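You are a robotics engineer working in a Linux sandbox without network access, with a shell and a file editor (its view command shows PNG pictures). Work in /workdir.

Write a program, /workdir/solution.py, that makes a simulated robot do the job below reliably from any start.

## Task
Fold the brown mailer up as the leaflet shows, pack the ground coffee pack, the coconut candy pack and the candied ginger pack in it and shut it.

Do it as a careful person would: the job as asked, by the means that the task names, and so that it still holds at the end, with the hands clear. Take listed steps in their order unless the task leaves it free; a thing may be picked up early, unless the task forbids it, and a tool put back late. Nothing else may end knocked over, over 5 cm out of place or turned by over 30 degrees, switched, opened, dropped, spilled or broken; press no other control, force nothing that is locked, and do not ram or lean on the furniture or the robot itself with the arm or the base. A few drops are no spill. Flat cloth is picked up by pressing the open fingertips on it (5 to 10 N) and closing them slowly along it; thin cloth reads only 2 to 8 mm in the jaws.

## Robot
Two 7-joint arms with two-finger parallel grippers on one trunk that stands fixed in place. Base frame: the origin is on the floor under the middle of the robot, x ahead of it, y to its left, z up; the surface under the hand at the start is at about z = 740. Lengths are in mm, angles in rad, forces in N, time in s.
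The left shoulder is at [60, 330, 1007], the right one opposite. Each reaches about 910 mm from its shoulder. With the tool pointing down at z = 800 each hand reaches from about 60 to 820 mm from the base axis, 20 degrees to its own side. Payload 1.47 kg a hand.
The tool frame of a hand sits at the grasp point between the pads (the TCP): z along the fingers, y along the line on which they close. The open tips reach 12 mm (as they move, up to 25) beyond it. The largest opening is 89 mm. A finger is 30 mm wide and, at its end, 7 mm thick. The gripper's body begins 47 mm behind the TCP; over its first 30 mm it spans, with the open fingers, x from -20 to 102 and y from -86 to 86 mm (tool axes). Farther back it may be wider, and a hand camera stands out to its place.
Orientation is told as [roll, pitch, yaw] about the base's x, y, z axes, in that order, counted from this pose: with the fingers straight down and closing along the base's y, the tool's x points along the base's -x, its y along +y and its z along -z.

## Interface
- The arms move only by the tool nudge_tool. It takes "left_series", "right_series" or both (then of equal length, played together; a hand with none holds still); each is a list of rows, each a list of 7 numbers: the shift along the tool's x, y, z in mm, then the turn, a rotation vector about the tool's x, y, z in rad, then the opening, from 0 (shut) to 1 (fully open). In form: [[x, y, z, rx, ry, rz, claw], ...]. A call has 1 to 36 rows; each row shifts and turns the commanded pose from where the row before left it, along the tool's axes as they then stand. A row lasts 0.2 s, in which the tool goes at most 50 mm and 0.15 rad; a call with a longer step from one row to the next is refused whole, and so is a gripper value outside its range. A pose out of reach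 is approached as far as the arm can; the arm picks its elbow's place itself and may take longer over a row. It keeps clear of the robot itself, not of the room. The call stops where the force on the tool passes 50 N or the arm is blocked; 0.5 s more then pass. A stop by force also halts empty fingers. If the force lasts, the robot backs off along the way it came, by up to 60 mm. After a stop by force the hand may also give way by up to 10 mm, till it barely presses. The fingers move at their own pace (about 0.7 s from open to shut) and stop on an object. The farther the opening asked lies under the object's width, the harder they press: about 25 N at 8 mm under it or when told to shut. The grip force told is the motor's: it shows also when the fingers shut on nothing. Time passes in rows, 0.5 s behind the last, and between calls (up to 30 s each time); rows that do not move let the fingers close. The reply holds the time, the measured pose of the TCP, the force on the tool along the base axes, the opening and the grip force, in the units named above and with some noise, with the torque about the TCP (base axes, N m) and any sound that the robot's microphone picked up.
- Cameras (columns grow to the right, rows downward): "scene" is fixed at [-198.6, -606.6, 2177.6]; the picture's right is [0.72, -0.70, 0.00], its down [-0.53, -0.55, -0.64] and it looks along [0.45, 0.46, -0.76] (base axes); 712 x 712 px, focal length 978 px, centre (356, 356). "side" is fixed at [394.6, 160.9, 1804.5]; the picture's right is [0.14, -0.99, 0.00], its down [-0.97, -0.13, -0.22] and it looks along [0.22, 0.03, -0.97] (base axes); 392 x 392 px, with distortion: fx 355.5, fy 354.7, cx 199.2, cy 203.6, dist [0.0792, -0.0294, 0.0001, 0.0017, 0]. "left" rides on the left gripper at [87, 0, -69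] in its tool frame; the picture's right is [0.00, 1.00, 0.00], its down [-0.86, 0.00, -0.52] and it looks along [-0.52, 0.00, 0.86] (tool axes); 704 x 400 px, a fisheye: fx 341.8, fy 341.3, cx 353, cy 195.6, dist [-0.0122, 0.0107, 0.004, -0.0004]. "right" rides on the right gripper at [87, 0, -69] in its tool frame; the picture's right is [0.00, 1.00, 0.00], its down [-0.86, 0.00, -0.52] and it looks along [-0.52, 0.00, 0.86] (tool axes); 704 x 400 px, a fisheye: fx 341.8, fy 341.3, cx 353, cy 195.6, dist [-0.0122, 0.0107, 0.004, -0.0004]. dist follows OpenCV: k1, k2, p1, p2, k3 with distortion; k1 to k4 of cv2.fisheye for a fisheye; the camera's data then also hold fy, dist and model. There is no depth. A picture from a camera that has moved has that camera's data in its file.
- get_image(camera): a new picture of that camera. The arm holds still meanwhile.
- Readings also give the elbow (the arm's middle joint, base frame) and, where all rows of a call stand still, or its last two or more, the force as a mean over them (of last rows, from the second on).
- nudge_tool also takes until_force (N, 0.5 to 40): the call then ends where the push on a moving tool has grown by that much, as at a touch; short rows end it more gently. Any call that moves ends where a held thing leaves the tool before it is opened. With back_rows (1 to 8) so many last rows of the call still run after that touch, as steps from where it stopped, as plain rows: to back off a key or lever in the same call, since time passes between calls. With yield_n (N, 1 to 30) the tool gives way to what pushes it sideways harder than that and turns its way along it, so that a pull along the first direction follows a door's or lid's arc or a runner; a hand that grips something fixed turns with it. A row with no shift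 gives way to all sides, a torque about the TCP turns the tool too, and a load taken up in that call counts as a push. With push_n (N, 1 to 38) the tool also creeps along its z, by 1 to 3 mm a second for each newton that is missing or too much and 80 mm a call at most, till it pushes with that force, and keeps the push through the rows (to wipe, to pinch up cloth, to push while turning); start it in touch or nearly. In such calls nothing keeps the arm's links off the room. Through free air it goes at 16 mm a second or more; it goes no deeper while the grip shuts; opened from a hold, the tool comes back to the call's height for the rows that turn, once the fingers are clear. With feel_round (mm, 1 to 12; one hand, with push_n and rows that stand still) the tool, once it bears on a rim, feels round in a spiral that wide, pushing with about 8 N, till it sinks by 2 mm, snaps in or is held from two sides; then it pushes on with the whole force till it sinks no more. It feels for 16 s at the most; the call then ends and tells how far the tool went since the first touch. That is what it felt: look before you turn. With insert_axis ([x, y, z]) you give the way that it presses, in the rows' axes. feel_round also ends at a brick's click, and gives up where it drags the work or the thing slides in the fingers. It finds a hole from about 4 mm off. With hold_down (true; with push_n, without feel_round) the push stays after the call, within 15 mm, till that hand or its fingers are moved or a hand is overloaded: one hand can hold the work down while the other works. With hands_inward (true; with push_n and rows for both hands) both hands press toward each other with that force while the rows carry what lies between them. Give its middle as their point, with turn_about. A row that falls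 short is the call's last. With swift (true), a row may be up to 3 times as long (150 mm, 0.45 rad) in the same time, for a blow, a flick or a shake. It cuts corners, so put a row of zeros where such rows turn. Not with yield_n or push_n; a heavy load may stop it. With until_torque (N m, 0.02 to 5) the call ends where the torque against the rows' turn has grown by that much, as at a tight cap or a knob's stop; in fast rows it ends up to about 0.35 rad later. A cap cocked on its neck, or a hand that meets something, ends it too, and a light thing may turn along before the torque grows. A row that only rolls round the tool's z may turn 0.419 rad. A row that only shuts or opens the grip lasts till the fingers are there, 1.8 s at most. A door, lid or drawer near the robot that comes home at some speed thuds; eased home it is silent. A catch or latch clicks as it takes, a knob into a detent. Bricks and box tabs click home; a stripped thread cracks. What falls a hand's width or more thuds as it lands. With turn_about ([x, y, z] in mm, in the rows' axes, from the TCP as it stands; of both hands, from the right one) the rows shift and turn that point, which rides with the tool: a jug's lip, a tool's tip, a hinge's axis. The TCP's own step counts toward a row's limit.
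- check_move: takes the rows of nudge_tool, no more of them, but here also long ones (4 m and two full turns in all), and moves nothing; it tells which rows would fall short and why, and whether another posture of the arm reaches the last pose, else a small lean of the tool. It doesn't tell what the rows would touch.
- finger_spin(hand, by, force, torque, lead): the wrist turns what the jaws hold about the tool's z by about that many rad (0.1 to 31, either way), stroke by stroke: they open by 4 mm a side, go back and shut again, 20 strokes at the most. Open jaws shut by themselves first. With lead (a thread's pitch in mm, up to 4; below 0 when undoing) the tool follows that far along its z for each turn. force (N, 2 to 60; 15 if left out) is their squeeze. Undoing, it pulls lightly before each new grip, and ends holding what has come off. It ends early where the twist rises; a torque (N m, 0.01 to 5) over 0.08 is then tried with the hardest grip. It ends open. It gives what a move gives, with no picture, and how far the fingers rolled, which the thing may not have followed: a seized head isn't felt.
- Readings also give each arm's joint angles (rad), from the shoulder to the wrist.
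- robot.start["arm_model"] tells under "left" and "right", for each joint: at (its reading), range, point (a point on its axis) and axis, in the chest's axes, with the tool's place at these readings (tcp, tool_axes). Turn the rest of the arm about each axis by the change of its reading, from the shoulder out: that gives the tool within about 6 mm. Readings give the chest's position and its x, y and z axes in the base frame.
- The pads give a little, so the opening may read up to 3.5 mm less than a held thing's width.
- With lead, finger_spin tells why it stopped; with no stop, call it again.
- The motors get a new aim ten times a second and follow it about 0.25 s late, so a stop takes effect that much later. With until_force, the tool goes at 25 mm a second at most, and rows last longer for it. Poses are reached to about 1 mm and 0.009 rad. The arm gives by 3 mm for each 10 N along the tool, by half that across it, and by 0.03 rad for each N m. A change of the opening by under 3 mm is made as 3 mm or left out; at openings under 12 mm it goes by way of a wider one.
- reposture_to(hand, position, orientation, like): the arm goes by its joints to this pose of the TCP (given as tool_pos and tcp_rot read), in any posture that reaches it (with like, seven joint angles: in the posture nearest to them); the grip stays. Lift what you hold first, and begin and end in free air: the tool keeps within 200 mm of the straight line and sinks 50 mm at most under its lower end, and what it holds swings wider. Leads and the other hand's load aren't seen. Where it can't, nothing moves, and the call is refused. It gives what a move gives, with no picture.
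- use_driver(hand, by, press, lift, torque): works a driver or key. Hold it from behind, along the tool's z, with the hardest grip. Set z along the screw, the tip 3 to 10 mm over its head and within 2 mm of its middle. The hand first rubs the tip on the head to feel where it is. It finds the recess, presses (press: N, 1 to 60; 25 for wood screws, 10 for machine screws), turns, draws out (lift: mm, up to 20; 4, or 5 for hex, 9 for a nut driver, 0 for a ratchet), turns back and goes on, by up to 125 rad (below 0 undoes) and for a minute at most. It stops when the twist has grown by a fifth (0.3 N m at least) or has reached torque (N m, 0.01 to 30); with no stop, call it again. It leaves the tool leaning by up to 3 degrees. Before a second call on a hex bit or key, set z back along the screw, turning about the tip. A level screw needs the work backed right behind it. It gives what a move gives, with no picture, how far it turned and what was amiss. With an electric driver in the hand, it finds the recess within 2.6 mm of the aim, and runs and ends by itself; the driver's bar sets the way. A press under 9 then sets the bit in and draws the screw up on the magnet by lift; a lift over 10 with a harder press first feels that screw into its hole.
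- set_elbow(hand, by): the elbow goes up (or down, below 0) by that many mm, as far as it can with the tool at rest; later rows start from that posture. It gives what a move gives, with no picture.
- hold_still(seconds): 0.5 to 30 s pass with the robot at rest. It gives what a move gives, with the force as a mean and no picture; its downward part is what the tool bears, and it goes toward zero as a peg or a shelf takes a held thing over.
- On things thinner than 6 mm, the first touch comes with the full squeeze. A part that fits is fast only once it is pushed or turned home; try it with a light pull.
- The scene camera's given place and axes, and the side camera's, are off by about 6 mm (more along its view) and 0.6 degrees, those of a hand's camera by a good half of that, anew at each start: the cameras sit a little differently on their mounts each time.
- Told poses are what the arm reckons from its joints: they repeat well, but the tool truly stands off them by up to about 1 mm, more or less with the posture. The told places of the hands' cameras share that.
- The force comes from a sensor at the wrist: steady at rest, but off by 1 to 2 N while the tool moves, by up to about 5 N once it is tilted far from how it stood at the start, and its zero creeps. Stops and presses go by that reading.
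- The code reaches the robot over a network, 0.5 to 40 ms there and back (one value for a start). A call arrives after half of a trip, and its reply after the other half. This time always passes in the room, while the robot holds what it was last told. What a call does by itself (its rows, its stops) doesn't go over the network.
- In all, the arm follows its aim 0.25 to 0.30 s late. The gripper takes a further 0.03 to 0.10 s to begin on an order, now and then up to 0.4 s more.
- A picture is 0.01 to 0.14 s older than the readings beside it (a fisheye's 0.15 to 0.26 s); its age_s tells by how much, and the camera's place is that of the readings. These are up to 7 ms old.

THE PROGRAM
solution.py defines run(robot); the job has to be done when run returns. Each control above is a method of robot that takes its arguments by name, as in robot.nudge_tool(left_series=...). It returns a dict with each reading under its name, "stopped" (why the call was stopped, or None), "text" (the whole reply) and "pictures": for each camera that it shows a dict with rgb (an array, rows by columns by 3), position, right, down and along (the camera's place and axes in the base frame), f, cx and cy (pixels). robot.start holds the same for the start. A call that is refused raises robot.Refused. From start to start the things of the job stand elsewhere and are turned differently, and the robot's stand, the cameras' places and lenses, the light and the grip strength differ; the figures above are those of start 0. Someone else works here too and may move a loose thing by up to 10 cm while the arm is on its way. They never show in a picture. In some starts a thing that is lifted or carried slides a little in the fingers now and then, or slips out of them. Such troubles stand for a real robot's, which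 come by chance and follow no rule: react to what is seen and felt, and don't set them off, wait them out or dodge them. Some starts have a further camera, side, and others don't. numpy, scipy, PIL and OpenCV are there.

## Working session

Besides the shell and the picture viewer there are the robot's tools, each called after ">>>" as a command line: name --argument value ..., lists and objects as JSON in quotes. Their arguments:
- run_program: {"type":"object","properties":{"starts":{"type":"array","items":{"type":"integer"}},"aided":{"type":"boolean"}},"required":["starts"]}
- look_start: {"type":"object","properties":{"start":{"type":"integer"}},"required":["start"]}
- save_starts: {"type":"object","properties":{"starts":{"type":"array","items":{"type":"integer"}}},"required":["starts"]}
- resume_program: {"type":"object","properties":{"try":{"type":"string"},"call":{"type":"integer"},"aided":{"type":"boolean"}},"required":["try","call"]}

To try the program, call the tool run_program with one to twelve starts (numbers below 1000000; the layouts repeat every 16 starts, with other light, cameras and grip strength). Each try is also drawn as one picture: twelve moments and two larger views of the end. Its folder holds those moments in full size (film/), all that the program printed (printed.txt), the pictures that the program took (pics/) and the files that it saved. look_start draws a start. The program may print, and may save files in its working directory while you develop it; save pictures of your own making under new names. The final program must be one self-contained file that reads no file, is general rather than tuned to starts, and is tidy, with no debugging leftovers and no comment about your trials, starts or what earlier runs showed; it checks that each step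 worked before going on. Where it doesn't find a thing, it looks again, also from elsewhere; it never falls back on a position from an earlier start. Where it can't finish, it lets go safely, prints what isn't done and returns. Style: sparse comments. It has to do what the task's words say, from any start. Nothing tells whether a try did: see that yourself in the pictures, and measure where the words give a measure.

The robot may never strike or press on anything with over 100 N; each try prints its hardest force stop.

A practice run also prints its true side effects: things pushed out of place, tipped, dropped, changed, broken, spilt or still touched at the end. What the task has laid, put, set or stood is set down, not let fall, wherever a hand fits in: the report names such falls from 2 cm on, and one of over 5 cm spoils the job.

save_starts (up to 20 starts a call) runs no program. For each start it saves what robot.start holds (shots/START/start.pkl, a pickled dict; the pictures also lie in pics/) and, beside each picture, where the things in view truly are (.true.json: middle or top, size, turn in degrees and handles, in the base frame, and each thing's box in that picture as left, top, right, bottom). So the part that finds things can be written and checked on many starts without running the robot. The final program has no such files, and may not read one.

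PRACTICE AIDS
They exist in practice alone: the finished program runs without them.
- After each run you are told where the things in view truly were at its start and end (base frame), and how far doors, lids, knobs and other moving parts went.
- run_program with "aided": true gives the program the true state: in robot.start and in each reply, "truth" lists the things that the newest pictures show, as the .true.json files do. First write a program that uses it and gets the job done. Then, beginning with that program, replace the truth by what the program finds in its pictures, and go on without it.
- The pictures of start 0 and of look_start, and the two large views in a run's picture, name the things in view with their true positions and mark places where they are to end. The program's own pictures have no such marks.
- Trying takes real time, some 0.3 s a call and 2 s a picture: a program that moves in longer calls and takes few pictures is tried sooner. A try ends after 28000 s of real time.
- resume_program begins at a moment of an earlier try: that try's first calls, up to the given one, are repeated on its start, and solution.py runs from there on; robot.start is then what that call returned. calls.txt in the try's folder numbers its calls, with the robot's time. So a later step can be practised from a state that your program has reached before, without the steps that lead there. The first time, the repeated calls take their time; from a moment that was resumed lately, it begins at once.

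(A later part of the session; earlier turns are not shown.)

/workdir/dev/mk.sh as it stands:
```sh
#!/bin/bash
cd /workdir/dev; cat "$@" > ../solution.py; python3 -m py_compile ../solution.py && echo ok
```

```bash
cd /workdir; ls; wc -l src/*.py; cat src/mk.sh
```

```text
__pycache__
dev
pics
runs
shots
solution.py
src
start0
  166 src/a_geo.py
  176 src/b_see.py
  213 src/c_arms.py
  168 src/d_poses.py
  443 src/e_job.py
  171 src/z_dev.py
 1337 total
#!/bin/bash
# mk.sh 'USE_TRUTH=3; CHATTY=2'
cd /workdir/src; cat a_geo.py b_see.py c_arms.py d_poses.py e_job.py z_dev.py > ../solution.py
sed -i 's/^    locate.share = share/    SHARE[0] = share/; s/locate\.share/SHARE[0]/' ../solution.py
echo "SHARE = [0]; USE_TRUTH = 0; CHATTY = 1; SAVE = True; RESUME = None; UNTIL = None; RETRY = True; $1" >> ../solution.py
python3 -m py_compile ../solution.py && echo ok
```

```bash
cd /workdir; cat src/a_geo.py src/c_arms.py
```

```text
"""Folds the mailer, packs the three packs into it and shuts it. Lengths are in mm, angles in degrees."""
import itertools
import re
from contextlib import suppress

import cv2
import numpy as np
from scipy import ndimage
from scipy.spatial.transform import Rotation

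X, Y, Z = np.eye(3)
DOWN = np.diag([-1.0, 1.0, -1.0])
SIDE = {'left': -1, 'right': 1}
OTHER = {'left': 'right', 'right': 'left'}
TABLE = 740.0
JAWS = 88.9
PACKS = ('coffee pack', 'coconut pack', 'ginger pack')


class Trouble(Exception):
    pass


def vec(*a):
    return np.array(a, float)


def unit(v):
    return v / np.linalg.norm(v)


def sin(angle):
    return np.sin(np.radians(angle))


def cos(angle):
    return np.cos(np.radians(angle))


def wrap(angle):
    return (angle + 180) % 360 - 180


def rot(axis, angle):
    return Rotation.from_rotvec(axis * np.radians(angle)).as_matrix()


def frame(z, x):
    z = unit(z)
    x = unit(x - z * (x @ z))
    return np.column_stack([x, np.cross(z, x), z])


def reach(gap):
    """How far the fingertips stand out beyond the TCP at this opening."""
    return np.sqrt(55 ** 2 - (gap / 2 - 9) ** 2) - 29.95


# ---------------------------------------------------------------- shapes

class Panel:
    """A convex slab, hinged on its parent: its half-spaces, points along its rims and points on its face."""

    def __init__(self, outline, parent=None, hinge=Z, axis=X, thick=3):
        self.parent, self.hinge, self.axis = parent, hinge, axis
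        corners = np.array([(*c, 0) for c in outline], float)
        normals, offsets, rim, runs = [Z, -Z], [thick, 0], [], []
        for a, b in zip(corners, np.roll(corners, -1, 0)):
            out = unit(np.cross(b - a, Z))
            normals.append(out * np.sign(out @ (a - corners.mean(0))))
            offsets.append(normals[-1] @ a)
            n = max(1, int(np.linalg.norm(b - a) / 7))
            rim += [a + (b - a) * (k + 0.5) / n + z * Z for k in range(n) for z in (0, thick)]
            runs += [unit(b - a)] * 2 * n
        self.normals, self.offsets, self.rim, self.runs = map(np.array, (normals, offsets, rim, runs))
        grid = np.mgrid[-207:208:18, -100:250:20, thick:thick + 1].reshape(3, -1).T * vec(1, 1, 1)
        self.face = grid[np.all(grid @ self.normals[2:].T < self.offsets[2:] - 1, 1)]


def mirrored(half):
    return half + [(-u, v) for u, v in half[::-1]]


def blank():
    """The mailer's panels, in its own axes: x along the box, y towards the lid, z up from the table."""
    panels = {
        'base': Panel(mirrored([(103, -52), (103, 52)])),
        'front': Panel(mirrored([(100, -105), (100, -52)]), 'base', vec(0, -52, 1.5), -X),
        'back': Panel(mirrored([(100, 52), (100, 105)]), 'base', vec(0, 52, 1.5)),
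        'lid': Panel(mirrored([(92, 105), (92, 204)]), 'back', vec(0, 105, 1.5)),
        'tuck': Panel(mirrored([(89, 204), (89, 234), (82, 246), (68, 252)]), 'lid', vec(0, 204, 1.5)),
    }
    ear = [(100, 54), (145, 54), (148, 57), (148, 88), (124, 101), (100, 103)]
    wing = [(92, 107), (104, 111), (117, 121), (128, 134), (137.5, 152), (137.5, 183), (92, 199)]
    for side, s in SIDE.items():
        for name, parent, outline in (
                ('front ear', 'front', [(u, -v) for u, v in ear]),
                ('back ear', 'back', ear),
                ('wing', 'lid', wing),
                ('outer', 'base', [(103, -53), (156, -53), (156, 53), (103, 53)]),
                ('top', side + ' outer', [(156, -50), (163, -49), (163, 49), (156, 50)]),
                ('inner', side + ' top', [(163, -48.5), (215, -46), (215, 46), (163, 48.5)])):
            panels[f'{side} {name}'] = Panel([(s * u, v) for u, v in outline], parent,
                                             vec(s * outline[0][0], 0, 1.5), -s * Y)
    return panels


MAILER = blank()
PACK = {'body': Panel(mirrored([(22, -35), (22, 35)]), thick=22)}


class Thing:
    """Where the mailer or a pack lies and how it is folded, and hand poses told in its axes."""

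    def __init__(self, name, x, y, yaw, angles=()):
        self.name, self.origin, self.yaw, self.axes = name, vec(x, y, TABLE), yaw, rot(Z, yaw)
        self.shape = PACK if name in PACKS else MAILER
        self.angles = dict.fromkeys(self.shape, 0.0) | dict(angles)

    def moved(self, x, y, yaw):
        return Thing(self.name, self.origin[0] + x, self.origin[1] + y, self.yaw + yaw, self.angles)

    def folded(self, angles):
        return Thing(self.name, *self.origin[:2], self.yaw, self.angles | angles)

    def panels(self):
        """Each panel with its turn and shift."""
        placed = {None: (None, self.axes, self.origin)}
        for name, panel in self.shape.items():
            _, R, t = placed[panel.parent]
            turn = rot(panel.axis, self.angles[name])
            placed[name] = panel, R @ turn, t + R @ (panel.hinge - turn @ panel.hinge)
        return [placed[name] for name in self.shape]

    def rims(self):
        parts = [(panel.rim @ R.T + t, panel.runs @ R.T) for panel, R, t in self.panels()]
        return [np.vstack(part) for part in zip(*parts)]

    def faces(self):
        return np.vstack([panel.face @ R.T + t for panel, R, t in self.panels()])

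    def covers(self, eye, points):
        """Which of the rays from the eye through these points meet it."""
        met = np.zeros(len(points), bool)
        for panel, R, t in self.panels():
            rate = panel.normals @ R.T @ (points - eye).T + 1e-9
            far = (panel.offsets - panel.normals @ R.T @ (eye - t))[:, None] / rate
            met |= np.where(rate < 0, far, 0).max(0) < np.where(rate > 0, far, np.inf).min(0)
        return met

    def at(self, point):
        return self.origin + self.axes @ point

    def off(self, other):
        """Roughly how far its points lie from those of the other."""
        size = 35 if self.shape is PACK else 100
        return np.linalg.norm(self.origin - other.origin) + size * abs(np.radians(wrap(self.yaw - other.yaw)))

    def tips(self, point, R, gap=0):
        """The pose with the middle between the fingertips at this point."""
        return self.at(point - R[:, 2] * reach(gap)), self.axes @ R, gap

    def touch(self, point, normal, R):
        """The pose with the shut fingers' end against the face that has this outward normal."""
        n = R.T @ normal
        return self.tips(point + normal * (15 * abs(n[0]) + 6 * abs(n[1])), R)


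# ---------------------------------------------------------------- moving

STAY = None, None, None


def swing_and_yaw(hand, R):
    """Splits an orientation into a tilt and a yaw, counted the way that this wrist turns far."""
    axis = np.cross(-Z, R[:, 2])
    size = np.linalg.norm(axis)
    swing = axis / max(size, 1e-9) * np.arctan2(size, -R[2, 2])
    M = Rotation.from_rotvec(-swing).as_matrix() @ R @ DOWN
    return swing, (45 - SIDE[hand] * np.degrees(np.arctan2(M[1, 0], M[0, 0]))) % 360 - 45


def yawed(hand, yaw):
    return rot(Z, -SIDE[hand] * yaw) @ DOWN


def blend(hand, Ra, Rb, t):
    (sa, ya), (sb, yb) = swing_and_yaw(hand, Ra), swing_and_yaw(hand, Rb)
    return Rotation.from_rotvec(sa + (sb - sa) * t).as_matrix() @ yawed(hand, ya + (yb - ya) * t)


def shoulder(hand):
    return vec(60, -330 * SIDE[hand], 1007)


def stretch(hand, pose):
    """Distance from the shoulder to the wrist; the arm gives out at about 640."""
    fingers = pose[1][:, 2]
    wrist = pose[0] - 247 * fingers - shoulder(hand)
    along = wrist @ fingers
    return np.hypot(np.linalg.norm(wrist - along * fingers) - 76, along)


def bearing(hand, point):
    """How far inward of straight ahead a point lies, seen from the shoulder."""
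    x, y, _ = point - shoulder(hand)
    return np.degrees(np.arctan2(SIDE[hand] * y, x))


def reaches(hand, pose):
    return stretch(hand, pose) < 615 and 15 < swing_and_yaw(hand, pose[1])[1] + bearing(hand, pose[0]) < 340


def shifted(pose, by):
    return pose[0] + by, *pose[1:]


def raised(pose, by):
    return shifted(pose, by * Z)


def backed(pose, by):
    return shifted(pose, -by * pose[1][:, 2])


def along_with(pose, thing, goal):
    """The pose as it goes along when the thing is moved to the goal."""
    turn = goal.axes @ thing.axes.T
    return goal.origin + turn @ (pose[0] - thing.origin), turn @ pose[1], pose[2]


class Arms:
    """Moves the hands through poses: place, axes and opening, in the base frame."""

    def __init__(self, robot):
        self.robot, self.last, self.clicks, self.holding = robot, {}, 0, set()
        self.note(robot.start)
        self.aim = {hand: (*self.pose(hand), min(self.gap(hand), JAWS)) for hand in SIDE}

    def note(self, reply):
        self.last = {**self.last, **reply}
        self.clicks += 'click' in reply.get('text', '').partition('heard:')[2].partition('\n')[0]
        return reply

    def pose(self, hand):
        return vec(*self.last[hand + '_tool_pos']), Rotation.from_euler('xyz', self.last[hand + '_tcp_rot']).as_matrix() @ DOWN

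    def gap(self, hand):
        return self.last[hand + '_gripper_width']

    def grips(self, hand):
        """Whether something keeps the jaws from shutting as far as they were told."""
        return self.gap(hand) > self.aim[hand][2] + 1.2

    def force(self, hand):
        return vec(*self.last[hand + '_wrist_force'])

    def picture(self, camera):
        return self.note(self.robot.get_image(camera=camera))['pictures'][camera]

    def _steps(self, ways, step, turn):
        """Cuts the hands' ways into equally many short steps."""
        poses = {hand: [self.aim[hand]] for hand in ways}
        for i in range(max(map(len, ways.values()))):
            legs, n = {}, 1
            for hand, way in ways.items():
                a = poses[hand][-1]
                b = [old if new is None else new for old, new in zip(a, way[min(i, len(way) - 1)])]
                turns = [blend(hand, a[1], b[1], t) for t in np.linspace(0, 1, 5)]
                angle = 4 * max(Rotation.from_matrix(p.T @ q).magnitude() for p, q in zip(turns, turns[1:]))
                n = max(n, np.linalg.norm(b[0] - a[0]) / step, angle / turn)
                legs[hand] = a, b
            n = int(np.ceil(n - 1e-6))
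            for hand, (a, b) in legs.items():
                poses[hand] += [(a[0] + (b[0] - a[0]) * k / n, blend(hand, a[1], b[1], k / n), b[2]) for k in range(1, n + 1)]
        return {hand: way[1:] for hand, way in poses.items()}

    def _rows(self, hand, poses):
        return [[*map(float, a[1].T @ (b[0] - a[0])), *map(float, Rotation.from_matrix(a[1].T @ b[1]).as_rotvec()),
                 float(np.clip(b[2] / JAWS, 0, 1))] for a, b in zip([self.aim[hand]] + poses, poses)]

    def move(self, ways, step=40, turn=0.13, wait=0, **options):
        """Runs each hand through its poses, in which None keeps a part, and then waits that many seconds.
        Returns whether the touch that was asked for ended it."""
        poses = {hand: way + way[-1:] * round(5 * wait) for hand, way in self._steps(ways, step, turn).items()}
        done, total, again = 0, max(map(len, poses.values())), 4
        while done < total:
            series = {hand + '_series': self._rows(hand, way[done:done + 36]) for hand, way in poses.items()}
            try:
                reply = self.note(self.robot.nudge_tool(**series, **options))
            except self.robot.Refused as refusal:
                raise Trouble(refusal)
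            why = reply['stopped'] or next((line for line in reply['text'].split('\n') if 'out of reach' in line), None)
            if not why:
                done = min(done + 36, total)
                self.aim.update({hand: way[done - 1] for hand, way in poses.items()})
                continue
            found = re.search(r'row (\d+)', why)
            row = min(done + int(found.group(1)) - 1, total - 1) if found else done
            for hand in SIDE:
                force, gap = self.force(hand), (poses[hand][row] if hand in poses else self.aim[hand])[2]
                give = force * vec(0.15, 0.15, 0.3) * (np.linalg.norm(force) > 2)
                self.aim[hand] = shifted((*self.pose(hand), gap), -give)
            if 'as was asked' in why:
                return True
            if 'held thing' not in why or not again:
                raise Trouble(why)
            done, again = max(row - 1, 0), again - 1
        for hand in poses.keys() - self.holding:
            if np.linalg.norm(self.force(hand)) < 1:
                (p, R, gap), (seen, axes) = self.aim[hand], self.pose(hand)
                self.aim[hand] = p + 0.6 * (seen - p), blend(hand, R, axes, 0.5), gap
        return False

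    def go(self, hand, *poses, **how):
        return self.move({hand: list(poses)}, **how)

    def untwist(self, hand):
        """Brings the elbow up and unwinds the wrist, if the hand is in free air."""
        p, R, gap = self.aim[hand]
        turn = bearing(hand, p)
        like = np.radians([turn, 0, 0, 115, 0, 69, turn + swing_and_yaw(hand, R)[1] - 180])
        if p[2] > 950:
            with suppress(self.robot.Refused):
                self.note(self.robot.reposture_to(hand=hand, position=p.tolist(), like=like.tolist(),
                                                  orientation=Rotation.from_matrix(R @ DOWN).as_euler('xyz').tolist()))
                self.aim[hand] = *self.pose(hand), gap

    def feel(self, hand, *poses):
        """Goes slowly, and no farther if it meets something."""
        if self.go(hand, *poses, step=10, until_force=7):
            raise Trouble('something is in the way')

    def jaws(self, hand, gap):
        self.go(hand, (None, None, gap), wait=0.6)

    def bear(self, hand, push, most=30, zero=0):
        """Sinks the hand, by that many mm at most, till it pushes straight down with this force."""
        self.holding.add(hand)
        start = self.aim[hand][0]
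        outward = unit((start - shoulder(hand)) * vec(1, 1, 0))
        for _ in range(12):
            p, force = self.aim[hand][0], self.force(hand) - zero
            down = min(0.3 * (push - force[2]), 5, most - start[2] + p[2])
            if abs(down) < 0.04 * push:
                break
            self.go(hand, (p - down * (Z + 0.28 * outward) + 0.1 * force * vec(1, 1, 0), None, None), step=2.5, wait=0.2)
        return self.force(hand)[2] > 0.7 * push

    def press(self, hand, pose, push):
        """Sets the fingertips down at this pose and presses straight down."""
        self.feel(hand, raised(pose, 4))
        zero = self.force(hand)
        self.go(hand, pose)
        if not self.bear(hand, push, 0.3 * push + 8, zero):
            raise Trouble('nothing bears under the fingers')

    def lift(self, hand, by=40):
        """Ends a press and raises the hand."""
        p = self.pose(hand)[0]
        self.go(hand, (p + Z, None, None), step=4)
        self.holding.discard(hand)
        self.go(hand, (p + by * Z, None, None))

    def release(self, hand, gap=30, by=60):
        """Ends a grip and draws the hand back."""
        self.go(hand, (*self.pose(hand), None), step=3)
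        self.jaws(hand, gap)
        self.holding.discard(hand)
        self.go(hand, backed(self.aim[hand], by), step=20)

    def back_off(self):
        """Lets go and draws the hands up, first the one that was working."""
        for hand in sorted(SIDE, key=self.holding.__contains__):
            with suppress(Trouble):
                self.release(hand, min(self.gap(hand) + 22, JAWS) if self.grips(hand) else None)
            self.holding.discard(hand)
            with suppress(Trouble):
                self.go(hand, raised(self.aim[hand], max(0, 980 - self.aim[hand][0][2])), step=20)
```

```bash
cd /workdir; cat src/d_poses.py; cat src/z_dev.py
```

```text
# ---------------------------------------------------------------- poses at the mailer (s: -1 on its left, 1 on its right)

def leaning(side=0, front=0, camera=-Y):
    """Tool axes with the hand leaning out to the right and to the front by these angles."""
    return frame(vec(-np.tan(np.radians(side)), np.tan(np.radians(front)), -1), camera)


def between(at, knots, *tables):
    return [np.interp(at, knots, table) for table in tables]


def home(hand):
    return vec(390, -340 * SIDE[hand], 1020), yawed(hand, 45), None


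def stroke(box, shift, turn, edge):
    """The hands' ways in a drag of the blank part of the way, and where it should end. It lags them a little."""
    sites = mirrored([(103, -50), (160, 0)] + [(103, 50), (95, 105), (80, 198)] * int(box.angles['back'] < 10))
    shift, turn = shift * min(1, 100 / max(np.linalg.norm(shift), 1)), np.clip(turn, -50, 50)

    def gone(part):
        turned = box.moved(0, 0, part * turn)
        return turned.moved(*(box.at(55 * Y) + part * shift - turned.at(55 * Y))[:2], 0)

    def way(hand, site, track):
        lean = np.interp(max(b.at(site)[0] for b in track), (450, 750), (0, 28))
        R = rot(Y, -lean) @ rot(X, 6 * SIDE[hand]) @ yawed(hand, 25)
        return [b.touch(site, Z, b.axes.T @ R) for b in track]

    for part in (1, 0.7, 0.4):
        track, options = [gone(k) for k in np.linspace(0, part / 0.85, 5)], []
        for pair in itertools.permutations(sites, 2):
            ways = {hand: way(hand, vec(*site, 3), track) for hand, site in zip(SIDE, pair)}
            left, right = (np.array([pose[0] for pose in ways[hand]]) for hand in SIDE)
            apart, near = min(left[:, 1] - right[:, 1]), min(*left[:, 0], *right[:, 0]) - edge
            if apart > 180 and near > 25 and all(reaches(hand, pose) for hand in SIDE for pose in ways[hand]):
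                options.append((min(apart, 230) + min(near, 60), ways))
        if options:
            return max(options, key=lambda option: option[0])[1], gone(part)
    raise Trouble('the blank lies out of reach')


def pack_grips(pack, leans=(12,), widths=(44,)):
    """Grips on a pack: hand, pose with the jaws open, width between them, and how awkward it is."""
    for hand, lean, width, turn in itertools.product(SIDE, leans, widths, (0, 180)):
        across = pack.moved(0, 0, turn + 90 * (width > 44))
        pose = *across.tips(max(10, 3 + 15 * abs(sin(lean))) * Z, leaning(0, lean), width)[:2], min(width + 30, JAWS)
        yaw, far = swing_and_yaw(hand, pose[1])[1], stretch(hand, pose)
        if reaches(hand, pose) and reaches(hand, backed(pose, 110)) and pack.origin[1] * SIDE[hand] < 60:
            yield hand, pose, width, abs(yaw) / 20 + abs(lean) / 3 + max(far, 560) / 5 + width / 2


def flank(box, point):
    """The shut fingers from the front, with their upper flank at this point."""
    R = leaning(0, 30)
    return box.tips(point - 15 * R[:, 0] * np.sign(R[2, 0]) + 18 * R[:, 2], R)


def under_front(box, angle):
    """Lifting the front wall and the base together, about the back crease."""
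    return flank(box, vec(35, 52 - 157 * cos(angle) - 1.5 * sin(angle), 157 * sin(angle)))


def round_front(box, angle):
    along, normal = vec(0, -cos(angle), sin(angle)), vec(0, -sin(angle), -cos(angle))
    hinge = vec(35, -52, 1.5) + 1.5 * normal
    return flank(box, hinge + 53 * along) if angle < 60 else box.touch(hinge + 38 * along, normal, leaning(0, 30))


def round_back(box, angle):
    u, r, side = between(angle, (15, 45, 100, 112, 120, 128, 135), (125, 118, 112, 100, 60, 0, -20),
                         (118, 118, 115, 110, 90, 50, 38), (50, 50, 50, 40, 15, 0, 0))
    R = leaning(side, camera=Y)
    along, normal = vec(0, cos(angle), sin(angle)), vec(0, sin(angle), -cos(angle))
    past_wing = max(0, R[:, 2] @ normal) * (140 - u) / sin(50)
    return box.touch(vec(u, 52, 1.5) + r * along + (1.5 + past_wing) * normal, normal, R)


def round_back_ear(box, s, angle):
    side, front, z, r, v = between(angle, (0, 50, 90, 130), (50, 48, 25, 5), (0, 12, 20, 18), (14, 16, 20, 22),
                                   (40, 37, 33, 33), (52, 52, 52, 57))
    along, normal = vec(s * cos(angle), -sin(angle), 0), vec(s * sin(angle), cos(angle), 0)
    return box.touch(vec(s * 100, v, z) + r * along + 1.5 * normal, normal, leaning(s * side, front))


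def round_front_ear(box, s, angle):
    along, normal = vec(s * cos(angle), sin(angle), 0), vec(s * sin(angle), -cos(angle), 0)
    return box.touch(vec(s * 100, -52, 14) + 33 * along + 1.5 * normal, normal, leaning())


def round_wing(box, s, angle):
    side, front = between(angle, (0, 50, 90, 130, 160), (35, 35, 20, 5, 0), (0, 10, 18, 22, 25))
    along, normal = vec(s * cos(angle), -sin(angle), 0), vec(s * sin(angle), cos(angle), 0)
    return box.touch(vec(s * 92, 52, 112) + 38 * along + 1.5 * normal, normal, leaning(s * side, front))


def inner_finger(box, s, corner, v, R, gap):
    """The pose with the inner finger's outer corner at this (distance from the middle, height)."""
    inward = R[:, 1] * np.sign(-s * R[0, 1])
    return box.tips(vec(s * corner[0], v, corner[1]) - (gap / 2 + 6) * inward, R, gap)


def raising_side(box, s, angle):
    side, front, v = between(angle, (20, 45, 60, 90), (30, 30, 32, 22), (0, 0, 5, 12), (-35, -25, -15, -3))
    along, normal = vec(cos(angle), sin(angle)), vec(sin(angle), -cos(angle))
    corner = vec(103, 1.5) + 1.5 * normal
    if angle < 60:
        corner += 112 * along + 22 * vec(-sin(side), -cos(side)) + 6 * vec(cos(side), -sin(side))
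    else:
        corner += np.interp(angle, (60, 90), (90, 97)) * along + np.interp(angle, (60, 80), (6, 0)) * normal
    return inner_finger(box, s, corner, v, leaning(s * side, front), 0)


def on_inner_wall(angle, r):
    """A point on the inner wall and its normal, seen from the front, with it tipped this far over the outer one."""
    top = min(0.9 * angle, 88)
    along, normal = vec(-sin(angle), cos(angle)), vec(cos(angle), sin(angle))
    return vec(103 - 7 * sin(top), 54.5 + 7 * cos(top)) + r * along + 1.5 * normal, normal


def tipping_side(box, s, angle, r):
    (u, z), (nu, nz) = on_inner_wall(angle, r)
    return box.touch(vec(s * u, -3, z), vec(s * nu, 0, nz), leaning(s * np.interp(angle, (0, 60), (26, 0)), 12))


def rolling_side(box, s, angle, gap):
    corner = on_inner_wall(angle, 36)[0] + vec(-6, 2)
    return inner_finger(box, s, corner, -3, leaning(s * np.interp(angle, (95, 115), (-6, 0)), 12), gap)


def pinching_side(box, s, gap, z, outer_pad=104.5):
    return box.tips(vec(s * (outer_pad - gap / 2), -3, z), leaning(0, 12), gap)


def wringing_side(box, s, lean, z):
    """The jaws lean inward on the double wall: the inner tip at its foot, the outer pad at its top."""
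    gap = 10 * cos(lean) + (55 - z) * sin(lean)
    return *box.tips(vec(s * (94.5 + gap / 2), -3, z), leaning(-s * lean, 12), gap)[:2], 0


def lid_point(lid, tuck, along_lid, along_tuck=0, out=0):
    """A point of the lid, or of the tuck flap, that far outside its middle plane."""
    last = lid + tuck if along_tuck else lid
    return (vec(0, 52, 54.5) + along_lid * vec(0, -sin(lid), cos(lid)) + along_tuck * vec(0, -sin(last), cos(last))
            + out * vec(0, cos(last), sin(last)))


def on_tuck(box, lid, tuck, gap, r=22):
    return *box.tips(30 * X + lid_point(lid, tuck, 99, r), rot(X, lid + tuck) @ leaning(camera=X), 3)[:2], gap


def behind_lid(box, lid):
    """The open jaws upright, with the rear fingertip on the lid's outside."""
    return box.tips(20 * X + lid_point(lid, 0, 82, 0, 1.5) - 37.5 * Y, leaning(camera=X), 75)


def astride(box, lid, tuck, along_lid):
    """The jaws astride the edge between lid and tuck flap, one fingertip on each."""
    rear, front = lid_point(lid, tuck, along_lid, 0, 1.5), lid_point(lid, tuck, 99, 33, 1.5)
    return box.tips(20 * X + (rear + front) / 2, frame(np.cross(rear - front, X), X), np.linalg.norm(rear - front))


def pushing_lid(box, z, lean, gap=49):
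    """The rear fingertip at this height on the lid, the front one clear of the front wall."""
    R = rot(X, lean) @ leaning(camera=X)
    return box.tips(vec(20, gap - 60, z) + gap / 2 * R[:, 1], R, gap)


# ================================================================ development aids
import pickle, sys, traceback, time
np.set_printoptions(precision=1, suppress=True, linewidth=200)
NAMES = {'coffee pack': 'ground coffee pack', 'coconut pack': 'coconut candy pack', 'ginger pack': 'candied ginger pack', 'mailer': 'brown mailer'}
TRUTH, CALLS, JOB, LOOKS = {}, [-1], [], [0]
_note, _move, _locate = Arms.note, Arms.move, locate


def short(n):
    return n.replace('brown mailer ', '').replace(' wall', '').replace('lid wing', 'wing').replace(' flap', '')


def log(*a):
    with open('log.txt', 'a') as f: print(f'[{CALLS[0]}]', *a, file=f)


def noted(self, reply):
    CALLS[0] += 1
    tr = reply.get('truth') or []
    if isinstance(tr, dict): tr = tr['things']
    for t in tr: TRUTH[short(t['name'])] = t | {'call': CALLS[0]}
    if 'text' in reply and CALLS[0] > 0:
        ex = [l for l in reply['text'].split('\n') if not l.startswith(('t:', 'left_', 'right_', 'chest', 'stopped')) and 'allow a turn' not in l and 'picture' not in l and 'stops so far' not in l and l.strip() not in ('', 'taken')]
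        if ex: log('  note:', [e[:150] for e in ex])
        if reply.get('stopped'): log('  stop:', reply['stopped'][:90])
    return _note(self, reply)


class Recorder:
    def __init__(self, robot):
        self._robot = robot

    def __getattr__(self, name):
        f = getattr(self._robot, name)
        if name not in ('nudge_tool', 'reposture_to', 'set_elbow'): return f

        def call(**k):
            r = f(**k)
            who = [f'{x.name}:{x.lineno}' for x in traceback.extract_stack() if x.name not in ('moved', 'go', 'move', 'call', 'managed', 'watched', 'manage', 'run')][-2:]
            with open('moves.pkl', 'ab') as out: pickle.dump((CALLS[0] + 1, name, k, {n: v for n, v in r.items() if n.startswith(('left_', 'right_', 'stopped', 'text')) or n == 't'}, who, JOB[1:]), out)
            return r
        return call


def true_thing(name, since=4):
    t = TRUTH.get(NAMES[name])
    if not t: return None
    thing = Thing(name, *t['centre'][:2], t['yaw'])
    if name == 'mailer':
        thing = thing.folded({n: TRUTH[n]['now'] for n in MAILER if n in TRUTH and 'now' in TRUTH[n]})
        pts = [(vec(0, 0), t['centre'][:2])] + [(vec(*p), TRUTH[n]['pivot'][:2]) for n, p in (('front', (0, -51.5)), ('back', (0, 51.5)), ('left outer', (-103, 0)), ('right outer', (103, 0)))
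               if n in TRUTH and TRUTH[n]['call'] >= t['call'] - 3]
        if len(pts) > 2 and t['tilt'] < 2:
            A = [r for p, _ in pts for r in ([1, 0, *(rot(Z, t['yaw'] + 90)[:1, :2] @ p)], [0, 1, *(rot(Z, t['yaw'] + 90)[1:2, :2] @ p)])] + [[0, 0, 57.3]]
            b = [c for p, q in pts for c in vec(*q) - thing.at(vec(*p, 0))[:2]] + [0]
            d = np.linalg.lstsq(np.array(A), np.array(b), rcond=None)[0]
            thing = thing.moved(d[0], d[1], np.degrees(d[2]))
    return thing


def angles_text(angles, names=None):
    return ' '.join(f"{''.join(w[0] for w in n.split())}={v:.0f}" for n, v in angles.items() if abs(v) > 2.5 and (names is None or n in names))


def spied(thing, views, loose=(), *a, **k):
    t0 = time.time()
    found = _locate(thing, views, loose, *a, **k)
    share, true = locate.share, true_thing(thing.name)
    LOOKS[0] += 1
    pack = lambda t: t and (t.name, *t.origin[:2], t.yaw, t.angles)
    if SAVE:
        small = [(v.hand, {**v.picture, 'rgb': cv2.imencode('.png', v.picture['rgb'])[1]}) for v in views]
        pickle.dump(dict(views=small, tones=JOB[0].tones, mounts=dict(JOB[0].mounts), prior=pack(thing), loose=dict(loose), true=pack(true), args=(a, k), step=JOB[1]), open(f'look{LOOKS[0]:03d}.pkl', 'wb'))
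    text = f'look{LOOKS[0]} {thing.name} x{len(views)} share {share:.2f} '
    if found:
        text += f'{found.origin[:2]} {found.yaw:.1f} {angles_text(found.angles)}'
    if true:
        fresh = [n for n in MAILER if n in TRUTH and TRUTH[n]['call'] > CALLS[0] - 4]
        turn = found and wrap(2 * (found.yaw - true.yaw)) / 2
        text += (f' ERR {found.origin[:2] - true.origin[:2]} {turn:.1f}' if found else ' NONE') + f" TRUE {angles_text(true.angles, fresh)} tilt {TRUTH[NAMES[thing.name]]['tilt']}"
        if USE_TRUTH == 'all' or USE_TRUTH and (not found or found.moved(0, 0, true.yaw - found.yaw + turn).off(true) > (USE_TRUTH if thing.name == 'mailer' else 15)):
            text += ' USED TRUTH'
            found = true.folded({n: thing.angles[n] for n in true.angles if n not in fresh})
    log(text)
    return found


def moved(self, ways, step=40, turn=0.13, wait=0, **options):
    out = _move(self, ways, step, turn, wait, **options)
    who = [f for f in traceback.extract_stack() if f.name not in ('moved', 'go', 'feel')][-1]
    if JOB and step <= 15 and who.name not in ('bear', 'lift', 'release') and CHATTY:
        box = JOB[0].box
        text = ' '.join(f"{h[0]}:{box.axes.T @ (self.pose(h)[0] + self.pose(h)[1][:, 2] * reach(self.gap(h)) - box.origin)} F{box.axes.T @ self.force(h)} w{self.gap(h)}" for h in SIDE if h in ways or h in self.holding)
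        if CHATTY > 1 and TRUTH and 'until_force' not in options:
            for c in ('scene', *ways): self.picture(c)
            m = TRUTH['brown mailer']
            text += f" | {m['centre']} {m['yaw']} {m['tilt']} " + angles_text(true_thing('mailer').angles, [n for n in MAILER if n in TRUTH and TRUTH[n]['call'] > CALLS[0] - 2])
        log(f"{who.name}:{who.lineno} t={self.last['t']:.0f}", text)
    return out


Arms.note, Arms.move, locate = noted, moved, spied


def remember(job, name):
    pack = lambda t: t and (t.name, *t.origin[:2], t.yaw, t.angles)
    state = dict(tones=job.tones, mounts=job.mounts, box=pack(job.box), edge=job.edge, packs={n: pack(p) for n, p in job.packs.items()}, step=name, aim=job.arms.aim, calls=CALLS[0])
    pickle.dump(state, open(f'state{CALLS[0]:04d}.pkl', 'wb'))


_manage, _steps, _calibrate, _coloured = Job.manage, Job.steps, Job.calibrate, coloured


_bend = bend


def bend(thing, name, views):
    out = _bend(thing, name, views)
    t = TRUTH.get(name, {})
    log(f"  bend {name} {out:.0f} want {thing.angles[name]:.0f} true {t.get('now')} age {CALLS[0] - t.get('call', 0)}")
    return out


def snapshot(job):
    for c in ('scene', 'left', 'right'): job.arms.picture(c)
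    if TRUTH:
        box = true_thing('mailer')
        log('  truth', box.origin[:2], f'{box.yaw:.1f}', angles_text(box.angles), [(n[:3], *np.int32(box.axes.T @ (vec(*TRUTH[NAMES[n]]['centre']) - box.origin)).tolist(), round(wrap(2 * (TRUTH[NAMES[n]]['yaw'] - box.yaw)) / 2)) for n in PACKS if NAMES[n] in TRUTH])


def managed(job, name, step, *details):
    JOB[:] = job, name
    remember(job, name)
    log(f"===== {name} t={job.arms.last['t']:.0f} edge {job.edge} clicks {job.arms.clicks}")
    if name == UNTIL: return False

    def watched(*details):
        try:
            step(*details)
        except Trouble as trouble:
            log('TROUBLE', trouble, [f'{f.name}:{f.lineno}' for f in traceback.extract_tb(sys.exc_info()[2])][1:5])
            snapshot(job)
            if not RETRY: raise SystemExit
            raise
        if step.__name__ == 'calibrate': log('mounts', job.mounts)
        if step.__name__ == 'pack': log('colour', [round(coloured(job.packs[details[0]], [v]), 2) for v in job.seen])
        if TRUTH and step.__name__ in ('pack', 'shut', 'roll_side', 'crease_tuck'): snapshot(job)

    return _manage(job, name, watched, *details)


def resumed(job):
    steps = _steps(job)
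    if not RESUME: return steps
    state = pickle.load(open(RESUME, 'rb'))
    job.tones, job.mounts, job.edge = state['tones'], state['mounts'], state['edge']
    job.box, job.packs = Thing(*state['box']), {n: Thing(*p) for n, p in state['packs'].items()}
    CALLS[0] += state['calls']
    return steps[[s[0] for s in steps].index(state['step']):]


Job.manage, Job.steps, _run = managed, resumed, run


def run(robot):
    try:
        _run(Recorder(robot))
    except SystemExit:
        pass
```

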